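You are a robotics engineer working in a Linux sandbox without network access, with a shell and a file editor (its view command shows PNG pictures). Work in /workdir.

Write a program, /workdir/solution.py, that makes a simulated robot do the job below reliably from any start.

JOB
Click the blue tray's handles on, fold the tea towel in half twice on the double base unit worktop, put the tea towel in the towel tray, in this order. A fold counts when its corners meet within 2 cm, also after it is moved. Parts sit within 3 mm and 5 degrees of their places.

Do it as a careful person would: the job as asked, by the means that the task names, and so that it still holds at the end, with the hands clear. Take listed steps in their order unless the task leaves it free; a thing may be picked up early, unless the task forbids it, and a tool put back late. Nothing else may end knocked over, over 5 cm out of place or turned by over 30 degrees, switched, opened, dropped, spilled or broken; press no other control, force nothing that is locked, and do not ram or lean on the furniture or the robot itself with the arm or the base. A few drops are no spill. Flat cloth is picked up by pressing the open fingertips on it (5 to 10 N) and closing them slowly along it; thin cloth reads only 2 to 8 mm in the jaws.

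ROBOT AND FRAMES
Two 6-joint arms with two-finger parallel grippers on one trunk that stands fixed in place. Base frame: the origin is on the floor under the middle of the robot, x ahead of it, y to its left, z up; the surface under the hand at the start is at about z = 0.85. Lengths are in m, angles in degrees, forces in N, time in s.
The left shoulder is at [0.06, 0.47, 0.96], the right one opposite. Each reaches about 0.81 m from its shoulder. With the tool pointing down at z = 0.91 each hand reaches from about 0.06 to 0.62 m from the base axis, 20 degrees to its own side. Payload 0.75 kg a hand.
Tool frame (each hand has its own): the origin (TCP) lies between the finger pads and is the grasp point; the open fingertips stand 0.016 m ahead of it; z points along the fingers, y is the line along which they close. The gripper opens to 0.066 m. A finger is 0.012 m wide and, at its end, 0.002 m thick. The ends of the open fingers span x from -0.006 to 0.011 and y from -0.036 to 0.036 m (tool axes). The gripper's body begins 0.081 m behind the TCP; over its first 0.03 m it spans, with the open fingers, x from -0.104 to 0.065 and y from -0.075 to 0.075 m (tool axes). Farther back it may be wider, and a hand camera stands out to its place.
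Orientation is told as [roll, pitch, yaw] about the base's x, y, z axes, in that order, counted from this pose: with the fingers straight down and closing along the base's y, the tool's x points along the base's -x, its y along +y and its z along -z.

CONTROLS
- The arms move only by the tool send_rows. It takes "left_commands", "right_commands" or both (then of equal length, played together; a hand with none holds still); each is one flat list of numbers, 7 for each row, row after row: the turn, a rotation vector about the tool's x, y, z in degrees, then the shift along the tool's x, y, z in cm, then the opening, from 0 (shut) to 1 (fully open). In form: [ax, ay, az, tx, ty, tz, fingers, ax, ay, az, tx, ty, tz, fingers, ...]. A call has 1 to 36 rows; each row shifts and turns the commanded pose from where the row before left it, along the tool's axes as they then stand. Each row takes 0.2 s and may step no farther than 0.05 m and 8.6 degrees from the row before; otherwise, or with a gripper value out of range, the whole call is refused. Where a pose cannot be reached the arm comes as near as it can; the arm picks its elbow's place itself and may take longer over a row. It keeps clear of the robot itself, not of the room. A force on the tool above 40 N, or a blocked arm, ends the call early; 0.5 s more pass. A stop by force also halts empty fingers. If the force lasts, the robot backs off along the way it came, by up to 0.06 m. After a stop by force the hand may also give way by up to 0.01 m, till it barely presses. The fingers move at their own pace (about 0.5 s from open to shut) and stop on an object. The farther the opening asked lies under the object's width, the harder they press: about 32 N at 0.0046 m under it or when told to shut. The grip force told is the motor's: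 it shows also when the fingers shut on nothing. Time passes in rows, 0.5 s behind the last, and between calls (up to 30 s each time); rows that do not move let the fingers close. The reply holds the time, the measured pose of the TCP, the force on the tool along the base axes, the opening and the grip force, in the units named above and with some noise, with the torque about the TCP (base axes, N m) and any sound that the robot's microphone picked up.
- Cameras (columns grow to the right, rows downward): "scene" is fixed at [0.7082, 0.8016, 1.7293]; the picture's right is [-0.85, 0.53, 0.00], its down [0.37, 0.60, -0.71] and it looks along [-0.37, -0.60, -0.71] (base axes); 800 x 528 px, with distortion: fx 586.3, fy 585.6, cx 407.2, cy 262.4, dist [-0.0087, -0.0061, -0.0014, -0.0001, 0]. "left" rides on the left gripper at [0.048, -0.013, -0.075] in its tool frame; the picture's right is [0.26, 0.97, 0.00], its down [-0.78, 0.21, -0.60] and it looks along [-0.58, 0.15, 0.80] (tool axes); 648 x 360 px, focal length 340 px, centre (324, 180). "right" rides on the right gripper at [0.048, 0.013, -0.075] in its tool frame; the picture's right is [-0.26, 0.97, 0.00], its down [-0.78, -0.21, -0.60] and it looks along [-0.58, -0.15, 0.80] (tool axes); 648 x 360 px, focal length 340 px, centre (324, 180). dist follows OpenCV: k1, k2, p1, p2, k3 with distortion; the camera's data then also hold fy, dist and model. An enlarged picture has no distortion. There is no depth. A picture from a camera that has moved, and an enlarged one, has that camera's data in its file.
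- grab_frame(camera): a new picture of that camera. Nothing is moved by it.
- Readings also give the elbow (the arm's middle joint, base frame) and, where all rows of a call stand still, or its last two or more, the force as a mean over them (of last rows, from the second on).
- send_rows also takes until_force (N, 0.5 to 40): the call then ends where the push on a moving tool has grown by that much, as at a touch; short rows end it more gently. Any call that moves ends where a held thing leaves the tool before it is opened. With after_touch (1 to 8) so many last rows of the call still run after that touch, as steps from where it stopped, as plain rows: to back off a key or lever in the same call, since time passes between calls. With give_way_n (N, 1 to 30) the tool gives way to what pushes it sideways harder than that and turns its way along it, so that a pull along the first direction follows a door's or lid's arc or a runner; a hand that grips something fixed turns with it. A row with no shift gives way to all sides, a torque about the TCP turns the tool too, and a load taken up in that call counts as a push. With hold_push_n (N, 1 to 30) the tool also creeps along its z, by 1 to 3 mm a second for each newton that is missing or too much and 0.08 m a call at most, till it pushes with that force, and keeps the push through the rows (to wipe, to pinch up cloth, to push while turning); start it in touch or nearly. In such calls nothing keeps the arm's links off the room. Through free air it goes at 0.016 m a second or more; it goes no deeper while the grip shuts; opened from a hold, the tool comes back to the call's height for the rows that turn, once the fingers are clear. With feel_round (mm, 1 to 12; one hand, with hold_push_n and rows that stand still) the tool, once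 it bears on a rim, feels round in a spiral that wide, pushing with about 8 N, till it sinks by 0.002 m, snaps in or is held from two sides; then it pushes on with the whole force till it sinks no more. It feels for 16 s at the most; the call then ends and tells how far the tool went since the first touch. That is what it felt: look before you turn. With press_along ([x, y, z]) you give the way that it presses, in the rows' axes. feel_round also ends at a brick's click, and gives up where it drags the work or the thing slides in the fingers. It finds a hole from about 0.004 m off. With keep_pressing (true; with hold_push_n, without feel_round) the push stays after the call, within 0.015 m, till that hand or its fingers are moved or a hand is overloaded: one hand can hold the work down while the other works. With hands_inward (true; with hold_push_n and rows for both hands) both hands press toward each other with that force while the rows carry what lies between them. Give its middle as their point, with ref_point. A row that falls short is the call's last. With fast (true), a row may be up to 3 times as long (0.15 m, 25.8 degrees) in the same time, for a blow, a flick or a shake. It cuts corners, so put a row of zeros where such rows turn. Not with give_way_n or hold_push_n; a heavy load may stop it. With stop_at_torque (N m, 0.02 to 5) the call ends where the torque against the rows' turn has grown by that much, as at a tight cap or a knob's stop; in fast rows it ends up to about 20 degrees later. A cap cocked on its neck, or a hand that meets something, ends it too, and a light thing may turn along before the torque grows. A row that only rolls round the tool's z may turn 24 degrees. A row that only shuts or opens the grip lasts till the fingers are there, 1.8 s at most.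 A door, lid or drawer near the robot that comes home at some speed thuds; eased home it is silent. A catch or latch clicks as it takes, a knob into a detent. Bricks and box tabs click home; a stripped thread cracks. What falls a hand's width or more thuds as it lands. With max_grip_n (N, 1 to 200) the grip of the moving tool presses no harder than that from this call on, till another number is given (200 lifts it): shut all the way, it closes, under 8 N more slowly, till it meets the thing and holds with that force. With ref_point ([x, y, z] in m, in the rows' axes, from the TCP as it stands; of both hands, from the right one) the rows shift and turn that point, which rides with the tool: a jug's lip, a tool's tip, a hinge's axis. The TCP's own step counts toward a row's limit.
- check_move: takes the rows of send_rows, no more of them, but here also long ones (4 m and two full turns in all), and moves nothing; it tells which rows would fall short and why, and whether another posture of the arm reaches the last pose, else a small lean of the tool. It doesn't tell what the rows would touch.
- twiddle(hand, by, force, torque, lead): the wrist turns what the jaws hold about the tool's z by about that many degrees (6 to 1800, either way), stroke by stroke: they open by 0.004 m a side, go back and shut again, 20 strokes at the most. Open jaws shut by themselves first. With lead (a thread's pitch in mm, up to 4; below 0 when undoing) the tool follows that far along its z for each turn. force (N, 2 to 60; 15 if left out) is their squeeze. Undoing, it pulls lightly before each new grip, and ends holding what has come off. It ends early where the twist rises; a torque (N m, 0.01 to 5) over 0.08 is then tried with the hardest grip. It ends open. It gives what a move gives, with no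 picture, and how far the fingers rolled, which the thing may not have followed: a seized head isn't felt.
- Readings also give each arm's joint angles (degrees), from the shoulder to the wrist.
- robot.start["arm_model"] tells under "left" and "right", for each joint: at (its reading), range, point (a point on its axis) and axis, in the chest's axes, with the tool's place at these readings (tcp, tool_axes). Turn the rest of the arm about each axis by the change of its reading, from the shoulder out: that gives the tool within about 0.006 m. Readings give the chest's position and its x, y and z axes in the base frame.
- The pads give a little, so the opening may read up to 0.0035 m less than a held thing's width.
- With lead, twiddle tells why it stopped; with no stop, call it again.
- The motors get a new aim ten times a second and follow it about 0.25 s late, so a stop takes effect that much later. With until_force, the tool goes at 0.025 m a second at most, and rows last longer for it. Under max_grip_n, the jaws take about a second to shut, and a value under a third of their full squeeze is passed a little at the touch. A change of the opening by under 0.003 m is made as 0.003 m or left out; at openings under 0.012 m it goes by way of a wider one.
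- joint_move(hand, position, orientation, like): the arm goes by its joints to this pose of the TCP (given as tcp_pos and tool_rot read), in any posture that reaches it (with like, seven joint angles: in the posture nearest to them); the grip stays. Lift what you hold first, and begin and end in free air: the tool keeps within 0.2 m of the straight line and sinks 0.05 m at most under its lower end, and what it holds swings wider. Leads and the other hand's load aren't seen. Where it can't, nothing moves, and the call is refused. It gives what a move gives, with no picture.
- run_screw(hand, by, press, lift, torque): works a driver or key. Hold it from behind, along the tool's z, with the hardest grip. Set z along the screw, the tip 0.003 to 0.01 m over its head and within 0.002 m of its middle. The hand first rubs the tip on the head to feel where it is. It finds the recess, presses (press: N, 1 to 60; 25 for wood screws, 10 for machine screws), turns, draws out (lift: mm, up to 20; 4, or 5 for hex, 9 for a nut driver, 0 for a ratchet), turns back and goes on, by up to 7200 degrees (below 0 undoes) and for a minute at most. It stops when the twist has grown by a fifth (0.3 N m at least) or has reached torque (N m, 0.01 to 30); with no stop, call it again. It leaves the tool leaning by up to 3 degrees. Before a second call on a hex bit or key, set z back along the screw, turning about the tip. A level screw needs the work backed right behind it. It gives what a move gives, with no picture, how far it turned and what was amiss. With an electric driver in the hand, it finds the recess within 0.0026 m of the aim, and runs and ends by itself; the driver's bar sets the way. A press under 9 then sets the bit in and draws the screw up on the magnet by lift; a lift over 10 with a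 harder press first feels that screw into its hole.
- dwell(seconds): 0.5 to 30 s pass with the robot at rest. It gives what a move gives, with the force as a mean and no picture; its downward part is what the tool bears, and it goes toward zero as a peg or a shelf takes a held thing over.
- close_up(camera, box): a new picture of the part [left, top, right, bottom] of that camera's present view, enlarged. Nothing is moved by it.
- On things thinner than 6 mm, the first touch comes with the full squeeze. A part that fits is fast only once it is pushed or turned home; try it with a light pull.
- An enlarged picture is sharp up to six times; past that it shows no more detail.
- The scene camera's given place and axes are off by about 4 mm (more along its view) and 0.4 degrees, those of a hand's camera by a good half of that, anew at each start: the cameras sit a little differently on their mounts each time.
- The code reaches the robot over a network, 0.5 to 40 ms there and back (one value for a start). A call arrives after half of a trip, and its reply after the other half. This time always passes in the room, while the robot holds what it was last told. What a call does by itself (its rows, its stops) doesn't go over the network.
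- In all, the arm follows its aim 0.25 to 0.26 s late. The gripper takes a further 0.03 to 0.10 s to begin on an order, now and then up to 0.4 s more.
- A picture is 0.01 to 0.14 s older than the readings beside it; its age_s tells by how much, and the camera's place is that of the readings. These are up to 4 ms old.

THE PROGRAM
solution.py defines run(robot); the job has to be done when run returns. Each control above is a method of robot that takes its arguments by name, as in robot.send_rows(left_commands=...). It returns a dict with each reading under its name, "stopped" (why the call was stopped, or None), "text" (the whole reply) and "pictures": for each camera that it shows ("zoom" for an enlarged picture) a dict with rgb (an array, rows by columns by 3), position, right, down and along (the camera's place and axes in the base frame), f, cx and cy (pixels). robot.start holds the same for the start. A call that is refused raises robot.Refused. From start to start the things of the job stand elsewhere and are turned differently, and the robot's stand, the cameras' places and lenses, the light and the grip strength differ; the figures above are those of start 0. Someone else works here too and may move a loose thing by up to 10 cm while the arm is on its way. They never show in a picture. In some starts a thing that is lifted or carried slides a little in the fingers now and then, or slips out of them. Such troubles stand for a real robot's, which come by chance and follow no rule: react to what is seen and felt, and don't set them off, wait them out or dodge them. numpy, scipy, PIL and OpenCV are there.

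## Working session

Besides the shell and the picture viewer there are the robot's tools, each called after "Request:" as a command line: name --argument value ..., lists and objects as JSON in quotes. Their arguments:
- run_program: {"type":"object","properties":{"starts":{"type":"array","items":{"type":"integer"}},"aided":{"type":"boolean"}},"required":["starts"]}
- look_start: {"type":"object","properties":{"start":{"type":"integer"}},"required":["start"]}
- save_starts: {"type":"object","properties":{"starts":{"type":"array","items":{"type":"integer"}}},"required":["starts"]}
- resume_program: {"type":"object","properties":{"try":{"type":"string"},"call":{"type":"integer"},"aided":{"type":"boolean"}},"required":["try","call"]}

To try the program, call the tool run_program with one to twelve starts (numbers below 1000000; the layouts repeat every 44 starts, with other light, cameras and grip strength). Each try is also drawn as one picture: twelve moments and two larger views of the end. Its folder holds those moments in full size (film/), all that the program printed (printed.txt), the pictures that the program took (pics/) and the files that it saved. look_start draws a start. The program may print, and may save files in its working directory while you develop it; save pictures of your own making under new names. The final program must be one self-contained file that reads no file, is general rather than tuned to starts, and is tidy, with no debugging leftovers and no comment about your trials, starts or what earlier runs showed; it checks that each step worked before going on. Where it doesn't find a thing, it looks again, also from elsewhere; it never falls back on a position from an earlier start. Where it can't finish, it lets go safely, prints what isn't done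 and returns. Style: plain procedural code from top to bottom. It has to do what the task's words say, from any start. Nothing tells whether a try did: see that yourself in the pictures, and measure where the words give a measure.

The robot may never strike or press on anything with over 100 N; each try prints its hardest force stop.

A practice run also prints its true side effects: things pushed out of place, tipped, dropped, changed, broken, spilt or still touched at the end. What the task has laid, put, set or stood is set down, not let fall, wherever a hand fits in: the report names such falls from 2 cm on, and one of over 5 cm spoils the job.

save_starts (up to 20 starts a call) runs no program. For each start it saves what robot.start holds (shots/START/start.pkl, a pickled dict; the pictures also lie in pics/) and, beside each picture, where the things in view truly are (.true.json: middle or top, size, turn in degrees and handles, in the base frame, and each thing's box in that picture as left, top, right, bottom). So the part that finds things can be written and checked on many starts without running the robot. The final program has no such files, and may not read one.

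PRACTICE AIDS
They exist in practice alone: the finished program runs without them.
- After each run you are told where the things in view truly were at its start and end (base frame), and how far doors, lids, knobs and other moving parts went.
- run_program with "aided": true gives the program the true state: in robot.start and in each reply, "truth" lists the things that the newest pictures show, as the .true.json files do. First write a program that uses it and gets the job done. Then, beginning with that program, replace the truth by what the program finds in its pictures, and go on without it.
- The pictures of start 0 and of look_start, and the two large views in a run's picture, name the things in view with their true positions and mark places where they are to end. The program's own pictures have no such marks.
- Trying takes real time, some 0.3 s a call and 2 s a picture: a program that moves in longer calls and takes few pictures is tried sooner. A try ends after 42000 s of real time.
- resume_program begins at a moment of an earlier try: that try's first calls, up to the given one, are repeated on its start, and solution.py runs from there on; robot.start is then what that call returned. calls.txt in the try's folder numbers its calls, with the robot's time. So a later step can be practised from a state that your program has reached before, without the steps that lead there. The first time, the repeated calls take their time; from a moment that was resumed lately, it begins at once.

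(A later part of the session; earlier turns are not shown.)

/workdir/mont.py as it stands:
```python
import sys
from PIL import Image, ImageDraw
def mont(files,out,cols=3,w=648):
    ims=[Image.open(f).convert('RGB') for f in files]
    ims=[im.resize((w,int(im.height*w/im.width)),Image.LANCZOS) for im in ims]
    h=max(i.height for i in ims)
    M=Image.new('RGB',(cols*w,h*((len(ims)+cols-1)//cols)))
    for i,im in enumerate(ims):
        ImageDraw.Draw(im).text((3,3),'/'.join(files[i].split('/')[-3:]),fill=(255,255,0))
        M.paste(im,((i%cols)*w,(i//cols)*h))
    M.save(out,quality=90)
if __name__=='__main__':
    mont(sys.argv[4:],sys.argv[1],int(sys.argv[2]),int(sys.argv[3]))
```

```bash
cd /workdir; cat src/a_arm.py src/b_see.py
```

```text
import re

import cv2
import numpy as np
from scipy.interpolate import CubicSpline
from scipy.ndimage import map_coordinates
from scipy.optimize import least_squares
from scipy.spatial.transform import Rotation as Rot

HANDS = ('left', 'right')
SIDE = {'left': 1, 'right': -1}
TOP = 0.85
X, Y, UP = np.eye(3)
DOWN = np.diag([-1., 1., -1.])
TIP = np.array([0.004, 0., 0.0155])
FINGER_EDGE = 0.0085
JAW = 0.066
SHOULDER = {'left': np.array([0.06, 0.47, 0.96]), 'right': np.array([0.06, -0.47, 0.96])}
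REACH = 0.575
MOVING = [0, 1, 3, 4, 5, 6]
STIFF = np.array([200., 330., 250., 60., 80., 20.])
FRICTION = np.radians([0.18, 0.42, 0.38, 0.18, 0.22, 0.28])
# How far the joints' zeros, the arm's foot and the tool may be from what the readings assume.
DOUBT = np.r_[np.radians([1, 0.8, 0.8, 2.2, 1.5, 2]), 0.012, 0.012, 0.003, 0.001, 0.001, 0.004, 0.005, 0.005, 0.005]

state, aim, wanted, opening, drag, droop, flaws, mount = {}, {}, {}, {}, {}, {}, {}, {}
heard = []


# ---------------------------------------------------------------- geometry

def turn(axis, degrees):
    return Rot.from_rotvec(np.asarray(axis, float) * np.radians(degrees)).as_matrix()


def angle(A, B):
    return np.degrees(Rot.from_matrix(A.T @ B).magnitude())


def unit(v):
    v = v * [1, 1, 0]
    return v / np.linalg.norm(v)


def flat(p):
    return np.r_[p[:2], TOP]


def heading(v):
    return np.degrees(np.arctan2(v[1], v[0]))


def way(degrees):
    return turn(UP, degrees)[:, 0]


def wrap(degrees, period=360):
    return (degrees + period / 2) % period - period / 2


def lean(yaw, tilt):
    """Tool axes with level jaws, the fingers tilted from straight down toward the heading yaw."""
    return turn(UP, yaw) @ turn(Y, -tilt) @ DOWN


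def twist(start, end):
    return np.r_[end[0] - start[0], Rot.from_matrix(end[1] @ start[1].T).as_rotvec()]


def twisted(start, by):
    return start[0] + by[:3], Rot.from_rotvec(by[3:]).as_matrix() @ start[1]


def within(frame, inner):
    return frame[0] + frame[1] @ inner[0], frame[1] @ inner[1]


def relative(frame, outer):
    return frame[1].T @ (outer[0] - frame[0]), frame[1].T @ outer[1]


def inverse(frame):
    return relative(frame, (np.zeros(3), np.eye(3)))


def at_tip(point, R):
    return np.asarray(point, float) - R @ TIP, R


# ---------------------------------------------------------------- arms

def begin(robot):
    state.update(robot.start)
    for hand in HANDS:
        drag[hand], droop[hand], flaws[hand] = np.zeros(6), np.zeros(6), np.zeros(len(DOUBT))
        aim[hand] = wanted[hand] = reading(hand)
        opening[hand] = min(1., width(hand) / JAW + 0.01)
        mount[hand] = relative(reading(hand), eye(state['pictures'][hand]))


def width(hand):
    return state[hand + '_grip_width']


def joints(hand):
    return np.array(state[hand + '_joint angles'], float)


def reading(hand):
    return np.array(state[hand + '_tcp_pos']), Rot.from_euler('xyz', state[hand + '_tool_rot'], degrees=True).as_matrix() @ DOWN


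def forward(hand, q):
    """The tool's pose as it would be read at these joint angles, and the Jacobian."""
    model = state['arm_model'][hand]
    R, t, axes = np.eye(3), np.zeros(3), []
    for a, p, q0, qi in zip(np.array(model['axis']), np.array(model['point']), model['at'], q):
        if a.any():
            a = a / np.linalg.norm(a)
            axes.append((R @ a, R @ p + t))
            Ri = turn(a, qi - q0)
            t, R = t + R @ (p - Ri @ p), R @ Ri
    P = R @ model['tcp'] + t
    J = np.array([np.r_[np.cross(a, P - p), a] for a, p in axes]).T
    return (P + state['chest position'], R @ np.array(model['tool_axes']).T), J


def effects(read, J):
    """How each of the arm's flaws shifts and turns the tool."""
    return np.hstack([J, np.eye(6, 3), np.kron(np.eye(2), read[1])])


def pose(hand):
    """Where the tool truly is."""
    return twisted(reading(hand), effects(*forward(hand, joints(hand))) @ flaws[hand])


def tip(hand):
    p, R = pose(hand)
    return p + R @ TIP


def reaching(hand, point, R):
    """The pose with the fingertips at the point, leaning outward as far as the arm's length asks."""
    shoulder = SHOULDER[hand] + flaws[hand][6:9]
    axis = unit(np.cross(point - shoulder, UP))
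    leaning = Rot.from_rotvec(np.outer(np.radians(np.arange(0, 60, 0.25)), axis)).as_matrix() @ R
    fits = np.linalg.norm(point - (0.216 + flaws[hand][11]) * leaning[:, :, 2] - shoulder, axis=1) < REACH
    return at_tip(point, leaning[fits.argmax() if fits.any() else -1])


def follow(hand, q, goal):
    """The joint angles near q that truly put the tool at the goal, with the pose read there and the Jacobian."""
    q, weight = q.copy(), np.array([1, 1, 1, 0.2, 0.2, 0.2])
    for _ in range(30):
        read, J = forward(hand, q)
        miss, A = twist(twisted(read, effects(read, J) @ flaws[hand]), goal) * weight, J * weight[:, None]
        if np.linalg.norm(miss) < 3e-5:
            break
        step = np.linalg.solve(A.T @ A + 1e-4 * np.eye(6), A.T @ miss)
        q[MOVING] += np.degrees(step * min(1, 0.3 / np.abs(step).max()))
    return q, read, J


def pressed(hand, goal, force):
    """The goal that makes the soft arm press with this force."""
    J = forward(hand, joints(hand))[1]
    return twisted(goal, (J / STIFF) @ J[:3].T @ force)


def send(robot, aims, **options):
    """aims: for each hand one (place, axes, opening) a row. Gives the rows left behind one that fell short, else None."""
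    count = max(len(path) for path in aims.values())
    for first in range(0, count, 36):
        rows = {}
        for hand, path in aims.items():
            rows[hand + '_commands'] = numbers = []
            for i in range(first, min(count, first + 36)):
                p, R, g = path[min(i, len(path) - 1)]
                shift, spin = relative(aim[hand], (p, R))
                numbers += [float(v) for v in np.r_[Rot.from_matrix(spin).as_rotvec(degrees=True), shift * 100, g]]
                aim[hand], opening[hand] = (p, R), g
        state.update(robot.send_rows(**rows, **options))
        heard.extend(re.findall(r'heard: (.*)', state['text']))
        if 'heard' in state['text']: log('   SOUND', extra())  #DEV
        short = re.search(r'out of reach.*?row (\d+)', state['text'])
        if short or state['stopped']:
            log('   STOP', state['stopped'], '|', extra())  #DEV
            for hand in aims:
                aim[hand] = reading(hand)
            return count - first - int(short.group(1)) if short else 0
    return None


def rows_for(start, end, step, swing):
    return int(np.ceil(max(np.linalg.norm(end[0] - start[0]) / step, angle(start[1], end[1]) / swing, 1) - 1e-6))


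def between(start, end, count):
    by = twist(start, end)
    return [(*twisted(start, by * s), start[2] + (end[2] - start[2]) * s) for s in np.arange(1, count + 1) / count]


def led(hand, path, start):
    """The aims that take the hand along the path, leading by the joints' friction and the arm's droop."""
    q, last, aims = follow(hand, joints(hand), start)[0], aim[hand], []
    for p, R, g in path:
        before = q
        q, read, J = follow(hand, q, (p, R))
        drag[hand] = np.clip(drag[hand] + (q - before)[MOVING] / 0.1, -1, 1)
        ahead = twisted(read, droop[hand] + J @ (FRICTION * drag[hand]))
        aims += between((*last, g), (*ahead, g), rows_for(last, ahead, 0.049, 8.5))
        last = ahead
    return aims


def play(robot, paths, touching=False, **options):
    """Take the hands along their paths, going on past rows that fall short. Tells whether they got to the end."""
    for _ in range(5):
        left = send(robot, {hand: led(hand, path, wanted[hand] if touching else pose(hand)) for hand, path in paths.items()}, **options)
        for hand, path in paths.items():
            wanted[hand] = path[-1][:2] if left is None else pose(hand)
            if left is None and not touching:
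                droop[hand] = twist(reading(hand), aim[hand]) - forward(hand, joints(hand))[1] @ (FRICTION * drag[hand])
        if not left:
            return left is None
        paths = {hand: path[-left:] for hand, path in paths.items()}
    return False


def move(robot, *legs, step=0.036, **options):
    """Each leg gives, by hand, (place, axes) or (place, axes, opening); the hands go together."""
    hands = [hand for hand in HANDS if any(hand in leg for leg in legs)]
    paths = {hand: [(*wanted[hand], opening[hand])] for hand in hands}
    for leg in legs:
        ends = {hand: (*leg[hand], paths[hand][-1][2])[:3] if hand in leg else paths[hand][-1] for hand in hands}
        count = max(rows_for(paths[hand][-1], ends[hand], step, 6.8) for hand in hands)
        for hand in hands:
            paths[hand] += between(paths[hand][-1], ends[hand], count)
    return play(robot, {hand: path[1:] for hand, path in paths.items()}, **options)


def jaws(robot, hands, gap, rows=3, **options):
    send(robot, {hand: [(*aim[hand], gap / JAW)] * rows for hand in hands}, **options)


def shifted(hands, by):
    return {hand: reaching(hand, wanted[hand][0] + wanted[hand][1] @ TIP + by, wanted[hand][1]) for hand in hands}


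def park(robot):
    """Raise both hands and draw them back out of the scene camera's view of the work."""
    high = {hand: reaching(hand, np.r_[tip(hand)[:2], max(tip(hand)[2], TOP + 0.17)], wanted[hand][1]) for hand in HANDS}
    move(robot, high, {'left': at_tip([0.2, 0.27, 1.08], lean(-50, 0)), 'right': at_tip([0.2, -0.65, 1.06], lean(-50, 0))})


def let_go(robot):
    """Set down on the worktop whatever the hands hold, and take them away."""
    for hand in HANDS:
        aim[hand], wanted[hand] = reading(hand), pose(hand)
    holding = [hand for hand in HANDS if opening[hand] < 0.1 and width(hand) > 0.0006]
    if holding:
        move(robot, shifted(holding, max(0, 0.34 - tip(holding[0])[0]) * (X + 0.3 * UP)))
        move(robot, shifted(holding, (TOP + 0.012 - tip(holding[0])[2]) * UP), until_force=8)
        jaws(robot, holding, 0.03)
    park(robot)


# ---------------------------------------------------------------- pictures

def eye(picture):
    return np.array(picture['position']), Rot.from_matrix(np.transpose([picture['right'], picture['down'], picture['along']])).as_matrix()


def project(picture, points, camera):
    d = (np.asarray(points) - camera[0]) @ camera[1]
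    return d[..., :2] / np.maximum(d[..., 2:], 1e-3) * picture['f'] + [picture['cx'] - 0.5, picture['cy'] - 0.5]


def rays(picture, pixels):
    return np.c_[(pixels + 0.5 - [picture['cx'], picture['cy']]) / picture['f'], np.ones(len(pixels))]


def hand_view(robot, hand):
    reply = robot.grab_frame(camera=hand)
    keep(TAG[0], reply, hand)  #DEV
    return reply['pictures'][hand], within(pose(hand), mount[hand])


def scene_view(robot, middle, radius):
    """An enlarged picture of what lies within the radius."""
    whole = robot.start['pictures']['scene']
    height, breadth = whole['rgb'].shape[:2]
    ring = project(whole, [flat(middle) + radius * way(a) + z * UP for a in range(0, 360, 30) for z in (0, 0.04)], eye(whole))
    box = np.clip([ring.min(0), ring.max(0)], [[0, 0], [40, 40]], [[breadth - 40, height - 40], [breadth, height]])
    reply = robot.close_up(camera='scene', box=[int(v) for v in box.ravel()])
    keep(TAG[0], reply, 'zoom')  #DEV
    return reply['pictures']['zoom'], eye(reply['pictures']['zoom'])


def view_from_above(robot, hand, middle):
    yaw = heading(middle - SHOULDER[hand])
    move(robot, {hand: reaching(hand, flat(middle) - 0.17 * way(yaw) + 0.21 * UP, lean(yaw, -12))})
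    return hand_view(robot, hand)


def colours(picture):
    """How blue each pixel is beside the picture's white, and how light."""
    rgb = cv2.GaussianBlur(picture['rgb'].astype(np.float32), (0, 0), 0.8)
    blue, light = (rgb[..., 2] - rgb[..., 0]) / (rgb[..., 2] + rgb[..., 0] + 30), rgb.max(2)
    pale = (light > 60) & (np.abs(blue) < 0.15)
    return blue - (np.median(blue[pale]) if pale.any() else 0), light


def finger_mount(hand, pictures):
    """The hand camera's pose on the tool, corrected by where it sees the open fingertips."""
    light = cv2.GaussianBlur(np.max([picture['rgb'].max(2) for picture in pictures], 0), (0, 0), 0.7)
    (place, axes), ends, seen = mount[hand], [], []
    for y, pointing in ((-SIDE[hand] * JAW / 2, [SIDE[hand], -1]), (SIDE[hand] * JAW / 2, [-0.2 * SIDE[hand], -1])):
        ends.append([FINGER_EDGE, y, TIP[2]])
        left, top = np.int32(project(pictures[0], ends[-1], mount[hand])) - 45
        window = light[top:top + 90, left:left + 90]
        dark = np.argwhere(window <= np.mean(np.percentile(window, [5, 60])))[:, ::-1]
        seen.append(dark[np.argsort(dark @ pointing)[-2:]].mean(0) + [left, top])
    fit = least_squares(lambda shift: np.r_[(project(pictures[0], ends, (place + shift / 1000, axes)) - seen).ravel(), shift / 4], np.zeros(3))
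    return (place + fit.x / 1000, axes) if fit.cost < 25 else (place, axes)


# ---------------------------------------------------------------- seeing the towel
# A layer is the pose of the towel's flat cut, mirrored where the cloth is folded over.
# In the cut, x runs from the near to the far edge and y from the right to the left edge.

NEAR_LEFT, NEAR_RIGHT, FAR_RIGHT, FAR_LEFT = CORNERS = np.array([[-0.15, 0.19], [-0.15, -0.1735], [0.15, -0.19], [0.15, 0.1735]])
BOWS = CubicSpline(np.linspace(0, 1, 11), np.transpose([
    [0, 0, 11, 21, 18, 14, 14, 13, 3, -4, 0], [0, 8, 11, 12, 19, 22, 14, 3, 1, 4, 0],
    [0, -7, -12, -12, -10, -10, -14, -18, -16, -9, 0], [0, 1, 3, -1, -8, -14, -12, -6, -1, 0, 0]]) / 1000)
STRIPES = [(u - 0.0152, u + 0.0152, 0, 1) for u in (0.087, 0.147, 0.856, 0.916)] + [(0, 1, v - 0.0075, v + 0.0075) for v in (0.093, 0.911)]
GRAIN, SPAN = 0.0005, 0.3
PLY = 0.002
MIDDLE, STRIP_MIDDLE = np.zeros(2), np.array([-0.1, 0])


def cloth(u, v):
    """The cut's point at u (0 left to 1 right) and v (0 near to 1 far)."""
    u, v = np.broadcast_arrays(u, v)
    plain = np.stack([(1 - u) * (1 - v), u * (1 - v), u * v, (1 - u) * v], -1) @ CORNERS
    return plain + np.stack([(1 - v) * BOWS(u)[..., 0] + v * BOWS(u)[..., 1], (1 - u) * BOWS(v)[..., 2] + u * BOWS(v)[..., 3]], -1)


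def border(u0, u1, v0, v1):
    u, v = np.linspace(u0, u1, 40), np.linspace(v0, v1, 40)
    return np.vstack([cloth(u, v0), cloth(u1, v), cloth(u[::-1], v1), cloth(u0, v[::-1])])


def stripe_map():
    """For each spot of the cut its distance from the blue stripes, below 0 within them."""
    size = int(2 * SPAN / GRAIN)
    blue = np.zeros((size, size), np.uint8)
    for stripe in STRIPES:
        cv2.fillPoly(blue, [np.int32(np.round((border(*stripe)[:, ::-1] + SPAN) / GRAIN * 16))], 1, shift=4)
    signed = cv2.distanceTransform(1 - blue, cv2.DIST_L2, 5) - cv2.distanceTransform(blue, cv2.DIST_L2, 5)
    return cv2.GaussianBlur(signed, (0, 0), 1) * GRAIN


PATTERN = stripe_map()


def off_stripes(spots, order=1):
    return map_coordinates(PATTERN, np.moveaxis((spots + SPAN) / GRAIN, -1, 0), order=order, mode='nearest')


def on(layer, spots):
    """Where spots of the cut lie in the room."""
    return layer[0] + np.asarray(spots) @ layer[1][:, :2].T


def spot_of(layer, point):
    return (point - layer[0]) @ layer[1][:, :2]


def stripe_marks(picture):
    """Pixels within blue, pixels that are pale, and pixels on a border of blue to pale with the way that it runs."""
    blue, light = colours(picture)
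    peak = cv2.dilate(blue * (light > 30), np.ones((9, 9)))
    level = np.minimum(peak / 2, 0.16)
    is_blue = np.uint8((blue > level) & (peak > 0.11) & (light > 30))
    pale = np.uint8((blue < 0.07) & (light > 48)) > is_blue
    ring = np.ones((3, 3), np.uint8)
    rim = (is_blue > cv2.erode(is_blue, ring)) & (cv2.dilate(np.uint8(pale), ring, iterations=3) > 0) & (cv2.dilate(np.uint8(light < 40), ring, iterations=2) == 0)
    rows, columns = np.nonzero(rim)
    slope = np.stack(np.gradient(blue)[::-1], -1)[rows, columns]
    steep = np.maximum(np.linalg.norm(slope, axis=1, keepdims=True), 0.005)
    edge = np.c_[columns, rows] - slope / steep * np.clip((blue - level)[rows, columns, None] / steep, -1, 1)
    return np.argwhere(is_blue)[:, ::-1], np.argwhere(pale[::2, ::2])[:, ::-1] * 2, np.c_[edge, slope[:, ::-1] * [-1, 1] / steep]


def match_stripes(picture, camera, layer, pivot, shown, spread):
    """Shift and turn the camera about the pivot, by about the spread, till the stripes fit the layer.

    shown tells which spots of the cut to go by. Gives the camera's pose and the share of the stripes' borders that fits."""
    riding = relative((pivot, np.eye(3)), camera)

    def moved(change):
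        return within(twisted((pivot, np.eye(3)), change * spread), riding)

    def spots(pixels, change):
        p, R = relative(layer, moved(change))
        d = rays(picture, pixels[:, :2]) @ R.T
        return p[:2] + d[:, :2] * (p[2] / np.maximum(-d[:, 2], 0.02))[:, None]

    def pick(pixels, change, margin, count):
        at = spots(pixels, change)
        pixels = pixels[shown(at) & (np.abs(at) < CORNERS.max(0) + 0.025 + margin).all(1)]
        return pixels[::len(pixels) // count + 1]

    blue, pale, edge = stripe_marks(picture)
    wide = 2.5 * spread[0]
    blue, pale = pick(blue, np.zeros(6), wide / 2, 400), pick(pale, np.zeros(6), wide / 2, 700)
    if len(blue) < 30 or len(pale) < 30:
        return camera, 0.
    grid = np.linspace(-2.5, 2.5, 2 * int(wide / 0.004) + 3)
    shifts = np.stack(np.meshgrid(grid, grid), -1).reshape(-1, 2)
    slid = (shifts * spread[:2] @ layer[1][:2, :2])[:, None]
    guesses = []
    for rise in (-1.4, -0.7, 0, 0.7, 1.4) if spread[2] > 0.0025 else (0,):
        for spin in np.linspace(-2, 2, 2 * int(spread[5] / 0.02) + 3):
            change = np.array([0, 0, rise, 0, 0, spin])
            cost = np.clip(off_stripes(spots(blue, change) + slid, 0) / 0.006, 0, 1).mean(1)
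            cost += 3 * np.clip(-off_stripes(spots(pale, change) + slid, 0) / 0.003, 0, 1).mean(1)
            cost += 0.01 * ((shifts ** 2).sum(1) + change @ change)
            guesses.append((cost.min(), np.r_[shifts[cost.argmin()], change[2:]]))
    best = (-np.inf, camera, 0.)
    for _, change in sorted(guesses, key=lambda guess: guess[0])[:3]:
        for tolerance in (4, 2, 1):
            marks = pick(edge, change, 0, 700)
            if len(marks) < 40:
                break
            blur = 0.0008 + 2 * np.linalg.norm(spots(marks[:, :2] + [0, 1], change) - spots(marks, change), axis=1)
            run = spots(marks[:, :2] + marks[:, 2:], change) - spots(marks, change)
            outward = run[:, ::-1] * [1, -1] * np.linalg.det(layer[1]) / (np.linalg.norm(run, axis=1, keepdims=True) + 1e-9)

            def off(change):
                return (off_stripes(spots(marks, change) + 0.0025 * outward) - 0.0025) / blur

            def misfit(change):
                miss = off(change) / tolerance
                return np.r_[np.sign(miss) * np.sqrt(np.log1p(miss ** 2) * 100 / len(marks)), change]

            change = least_squares(misfit, change, max_nfev=25).x
        else:
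            share = np.mean(np.abs(off(change)) < 1.5)
            merit = share - 0.01 * change @ change - 3 * np.mean(off_stripes(spots(pale, change)) < -0.002)
            best = max(best, (merit, moved(change), share), key=lambda fit: fit[0])
    return best[1:]


def locate(view, layer, focus, shown, shift, spin, height=0.):
    """The layer, moved to where the view shows its stripes, and the share of them that fits."""
    picture, camera = view
    spread = np.array([shift, shift, height + 1e-5, 8 * height + 1e-5, 8 * height + 1e-5, np.radians(spin)])
    fitted, share = match_stripes(picture, camera, layer, on(layer, focus), shown, spread)
    seen = within(camera, relative(fitted, layer))
    axes = turn(UP, heading(seen[1][:, 0]) - heading(layer[1][:, 0])) @ layer[1]
    dev_draw(picture, fitted, layer, shown, share)  #DEV
    return (on(seen, focus) - axes[:, :2] @ focus, axes), share


def around(focus, radius):
    return lambda spots: np.linalg.norm(spots - focus, axis=1) < radius


def everywhere(spots):
    return np.ones(len(spots), bool)


def near_half(spots):
    return spots[:, 0] < -0.02


def far_part(spots):
    return spots[:, 0] > -0.05


def left_end(spots):
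    return around(NEAR_LEFT, 0.11)(spots) & near_half(spots)


def right_end(spots):
    return (spots[:, 1] < -0.06) & near_half(spots)


def top_quarter(spots):
    return (spots[:, 0] > 0.02) & (spots[:, 1] < -0.03)
```

```bash
cd /workdir; for s in 3002 3006 3008; do ls runs/043_start$s/pics/*_zoom.png | tail -9 | tr '\n' ' '; echo; done; python mont.py v/m.png 3 620 $(for s in 3002 3006 3008; do ls runs/043_start$s/pics/*_zoom.png | tail -1; done) runs/043_start3006/pics/170_zoom.png runs/043_start3006/pics/172_zoom.png runs/043_start3006/pics/181_zoom.png
```

```text
runs/043_start3002/pics/177_zoom.png runs/043_start3002/pics/178_zoom.png runs/043_start3002/pics/179_zoom.png runs/043_start3002/pics/180_zoom.png runs/043_start3002/pics/183_zoom.png runs/043_start3002/pics/191_zoom.png runs/043_start3002/pics/202_zoom.png runs/043_start3002/pics/203_zoom.png runs/043_start3002/pics/211_zoom.png 
runs/043_start3006/pics/170_zoom.png runs/043_start3006/pics/171_zoom.png runs/043_start3006/pics/172_zoom.png runs/043_start3006/pics/173_zoom.png runs/043_start3006/pics/175_zoom.png runs/043_start3006/pics/181_zoom.png runs/043_start3006/pics/193_zoom.png runs/043_start3006/pics/194_zoom.png runs/043_start3006/pics/202_zoom.png 
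runs/043_start3008/pics/176_zoom.png runs/043_start3008/pics/177_zoom.png runs/043_start3008/pics/178_zoom.png runs/043_start3008/pics/179_zoom.png runs/043_start3008/pics/181_zoom.png runs/043_start3008/pics/188_zoom.png runs/043_start3008/pics/200_zoom.png runs/043_start3008/pics/201_zoom.png runs/043_start3008/pics/209_zoom.png 
```

View /workdir/v/m.png

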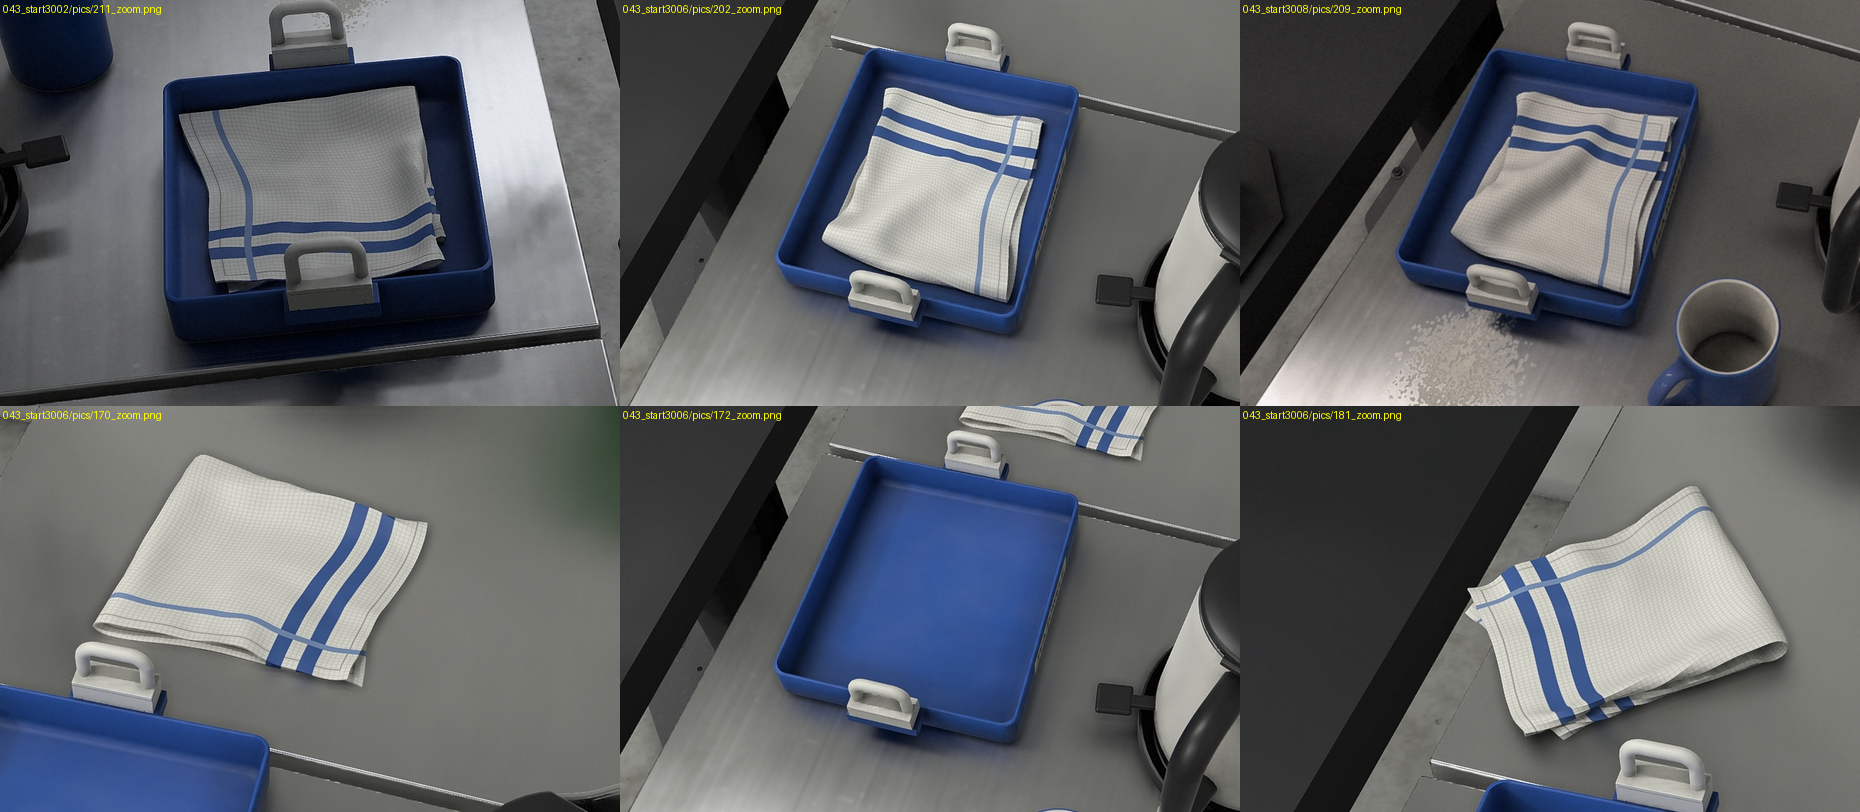

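```bash
cd /workdir; cp solution.py final_043.py; cp -r src src_043; ./mk.sh; cat src/z_dev.py; cat dec.py | head -60; cat st3.py; python -c "print([ (s,s%44) for s in (3002,3006,3008,3050,3052,3094,3096,3046)])"
```

```text
# ---- dev helpers
import os, re, pickle
LOGF, KEPT, TAG, DEV, P = [], [], ['start'], {}, {}
def log(*a):
    if not LOGF: LOGF.append(open('log.txt', 'w'))
    np.set_printoptions(precision=4, suppress=True, linewidth=200)
    print('%.1f' % state.get('time', 0), *a, file=LOGF[0], flush=True)
def extra(): return ' | '.join(l for l in state['text'].split('\n') if not l.startswith(('left_', 'right_', 'left joints', 'right joints', 'chest', 'time')))
def mm(x): return np.round(np.asarray(x) * 1000).astype(int).tolist()
def show(tag, hands=HANDS):
    log('  ', tag, *['%s err %s F %s w %.4f' % (h[0], mm(tip(h) - wanted[h][0] - wanted[h][1] @ TIP), np.round(state[h + '_contact_force']).astype(int).tolist(), width(h)) for h in hands], extra())
def variant(): return int(re.search(r'start(\d+)', os.getcwd()).group(1)) // 44
def truth(name): return [t for t in state.get('truth', []) if t['name'] == name]
def keep(tag, r, cam):
    pic = r['pictures'][cam]
    cv2.imwrite('k%03d_%s_%s.png' % (len(KEPT), tag, cam[0]), np.asarray(pic['rgb'])[..., ::-1])
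    camera = eye(pic) if cam == 'zoom' else within(pose(cam), mount[cam])
    KEPT.append(dict(tag=tag, cam=cam, camera=camera, pic={k: v for k, v in pic.items() if k != 'rgb'}, truth=r.get('truth'), flaws=dict(flaws), mount=dict(mount), offset=DEV.get('offset'), state={k: v for k, v in state.items() if k not in ('pictures', 'truth', 'arm_model', 'text')}))
    pickle.dump((state['arm_model'], KEPT), open('kept.pkl', 'wb'))
    if r.get('truth'): state['truth'] = r['truth'] + [t for t in state.get('truth', []) if t['name'] not in {u['name'] for u in r['truth']}]
def true_corners():
    t = truth('tea towel')
    return np.array(t[0]['own_corners']) + DEV.get('offset', 0) if t else np.zeros((4, 3))
def look_truth(robot, tag, at=None):
    if 'truth' not in state: return np.zeros((4, 3))
    TAG[0] = tag; scene_view(robot, true_corners().mean(0) if at is None else under_view(robot, at), 0.26 if at is None else 0.22)
    return true_corners()
def dev_draw(pic, camera, layer, shown, share):
    im = np.array(pic['rgb'][..., ::-1])
    for st in STRIPES + [(0, 1, 0, 1)]:
        b = border(*st); W = on(layer, b); ok = shown(b)
        for p, u, k in zip(W, project(pic, W, camera), ok):
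            if (p - camera[0]) @ camera[1][:, 2] > 0.02 and np.abs(u).max() < 3000: cv2.circle(im, (int(round(u[0])), int(round(u[1]))), 1, (0, 0, 255) if k else (0, 200, 255), -1)
    cv2.putText(im, '%.2f' % share, (5, im.shape[0] - 8), 0, 0.7, (0, 255, 0), 2)
    cv2.imwrite('f%03d_%s.jpg' % (len(KEPT) - 1, TAG[0]), im)
def dev_outline(view, shape, frame, marks, share):
    im = np.array(view[0]['rgb'][..., ::-1])
    for u in marks: cv2.circle(im, (int(round(u[0])), int(round(u[1]))), 1, (0, 255, 0), -1)
    for u in project(view[0], placed([outline(shape, frame, view[1][0], 0.002)[0]], frame)[0], view[1]):
        if np.abs(u).max() < 3000: cv2.circle(im, (int(round(u[0])), int(round(u[1]))), 1, (0, 0, 255), -1)
    cv2.putText(im, '%.2f' % share, (5, im.shape[0] - 8), 0, 0.7, (0, 255, 0), 2)
    DEV['n'] = DEV.get('n', 0) + 1; DEV['im'] = im
    if KEPT: cv2.imwrite('o%03d_%s_%d.jpg' % (len(KEPT) - 1, TAG[0], DEV['n']), im)
def spread(c): return 'max %.0f %s' % (1000 * np.linalg.norm(c[:, None] - c, axis=2).max(), str(mm(c - c.mean(0))).replace(', ', ','))
def true_layer(c):
    m = c[:, :2].mean(0); H = CORNERS.T @ (c[:, :2] - m)
    return np.r_[m, TOP + PLY], turn(UP, np.degrees(np.arctan2(H[0, 1] - H[1, 0], H[0, 0] + H[1, 1])))
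def under_view(robot, at): return np.r_[shadow(at[None], eye(robot.start['pictures']['scene'])[0])[0], TOP]
def dev_tray(robot, tray):
    if 'truth' not in state: return ''
    scene_view(robot, tray[0], 0.2)
    return [(mm(t['centre'][2] - TOP), t['tilt']) for t in truth('towel tray') + truth('tray handle')]
def dev_params():
    log('start', 0)
import re,glob,sys,json,numpy as np
np.set_printoptions(linewidth=220,suppress=True,precision=1)
def arr(s): return np.array(json.loads(s),float)
A=r'(\[[-\d, \[\]]*\])'
rows=[];names=[]
for d in sorted(sum([glob.glob('runs/%s_*'%a) for a in sys.argv[1:]],[])):
    L=open(d+'/log.txt').read()
    t=re.search(r'TAB2 ([\d.]+) plain %s far end lag %s free length (\d+) true \(tool\) %s far vs truth %s under %s'%((A,)*5),L)
    r=re.search(r'RES2 .* miss %s tip-low %s tab %s hand %s low moved (\[.*?\]) (\[.*?\]) (\[.*?\]) yaw (\S+)'%((A,)*4),L)
    if not t or not r: continue
    plain,lag,free,true,far,under=arr(t[2]),arr(t[3]),float(t[4]),arr(t[5]),arr(t[6]),arr(t[7])
    miss,tl,tab,hand,m1,m2,m3=[arr(r[i]) for i in range(1,8)];yaw=float(r[8])
    fin=miss[:2]+m3-tl[:2]
    tb=plain[:2].copy(); tb[0]=-18.3+0.4*(tb[0]+18.3)+6
    n=np.array([np.cos(np.radians(yaw/2)),np.sin(np.radians(yaw/2))]); pred=tb-2*n*(n@tb)
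    rows.append(np.r_[miss[:2],(far+under)/2,m1,m2+m3,hand,fin-pred,tab.mean(0)[:2],fin-tab.mean(0)[:2],plain[:2],true.mean(0)[[0,2]],lag[:2],yaw,free]);names.append(d[5:])
R=np.array(rows)
cols='mx my ex ey m1x m1y m2x m2y hx hy tex tey dnx dny fallx fally plx ply trx trz lagx lagy yaw free'.split()
print(' '*14,*['%5s'%c for c in cols])
for n,r in zip(names,R): print(n.ljust(14),*['%5.1f'%v for v in r])
print('mean'.ljust(14),*['%5.1f'%v for v in R.mean(0)]);print('sd'.ljust(14),*['%5.1f'%v for v in R.std(0)])
al=R[:,0]*0.48-R[:,1]*0.88
print('corr along'.ljust(14),*['%5.2f'%np.corrcoef(al,v)[0,1] for v in R.T]); print('along',al.mean(),al.std())
np.save('/tmp/dec.npy',R)
import re,glob,sys,json,pickle,numpy as np
np.set_printoptions(linewidth=220,suppress=True,precision=1)
def arr(s): return np.array(json.loads(s),float)
A=r'(\[[-\d, \[\]]*\])'
def T(k):
    t=[t for t in k['truth'] or [] if t['name']=='tea towel']
    return t[0] if t else None
def pk(t):
    c=np.array(t['own_corners']); d=c.mean(0)[:2]-np.array(t['centre'][:2]); b=np.arctan2(d[1],d[0])
    R=np.array([[np.cos(b),np.sin(b),0],[-np.sin(b),np.cos(b),0],[0,0,1]])
    return (c-c[3])@R.T*1000
F=[];E=[]
print('%-10s'%'', 'f: along 0 1 2 | shift along 0 1 2 | shift across 0 1 2 | over | tabs held | tabs hang | sink | w | f e')
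for d in sorted(sum([glob.glob('runs/%s_*'%a) for a in sys.argv[1:]],[])):
    m,K=pickle.load(open(d+'/kept.pkl','rb'));L=open(d+'/log.txt').read()
    f=[k for k in K if k['tag']=='fold2' and T(k)];e=[k for k in K if k['tag']=='end' and T(k)]
    if not f or not e: continue
    f,e=pk(T(f[0])),pk(T(e[-1]));F.append(f);E.append(e)
    over=arr(re.findall(r'BROUGHT.* over %s'%A,L)[-1]);held=arr(re.search(r'HELD3 max \d+ %s %s'%(A,A),L)[2])
    hang=re.search(r'tabs %s w (\S+)'%A,L);sink=arr(re.findall(r'shut r err %s'%A,L)[-1])
    D=lambda q:np.linalg.norm(q[:,None]-q,axis=2).max()
    fm=lambda v:' '.join('%3.0f'%x for x in v)
    print('%-10s'%d[5:].replace('_start',' '),L.split('\n')[0][-4:],fm(f[:3,0]),'|',fm((e-f)[:3,0]),'|',fm((e-f)[:3,1]),'|',fm(over),'|',fm(-held[:,2]),'|',fm(-arr(hang[1])),'|',fm(sink),'|',hang[2],'| %.1f %.1f'%(D(f),D(e)))
np.savez('/tmp/st3.npz',F=F,E=E)
print('f mean',np.mean(F,0)[:3].tolist(),'\nf sd',np.std(F,0)[:3].round(1).tolist())
[(3002, 10), (3006, 14), (3008, 16), (3050, 14), (3052, 16), (3094, 14), (3096, 16), (3046, 10)]
```

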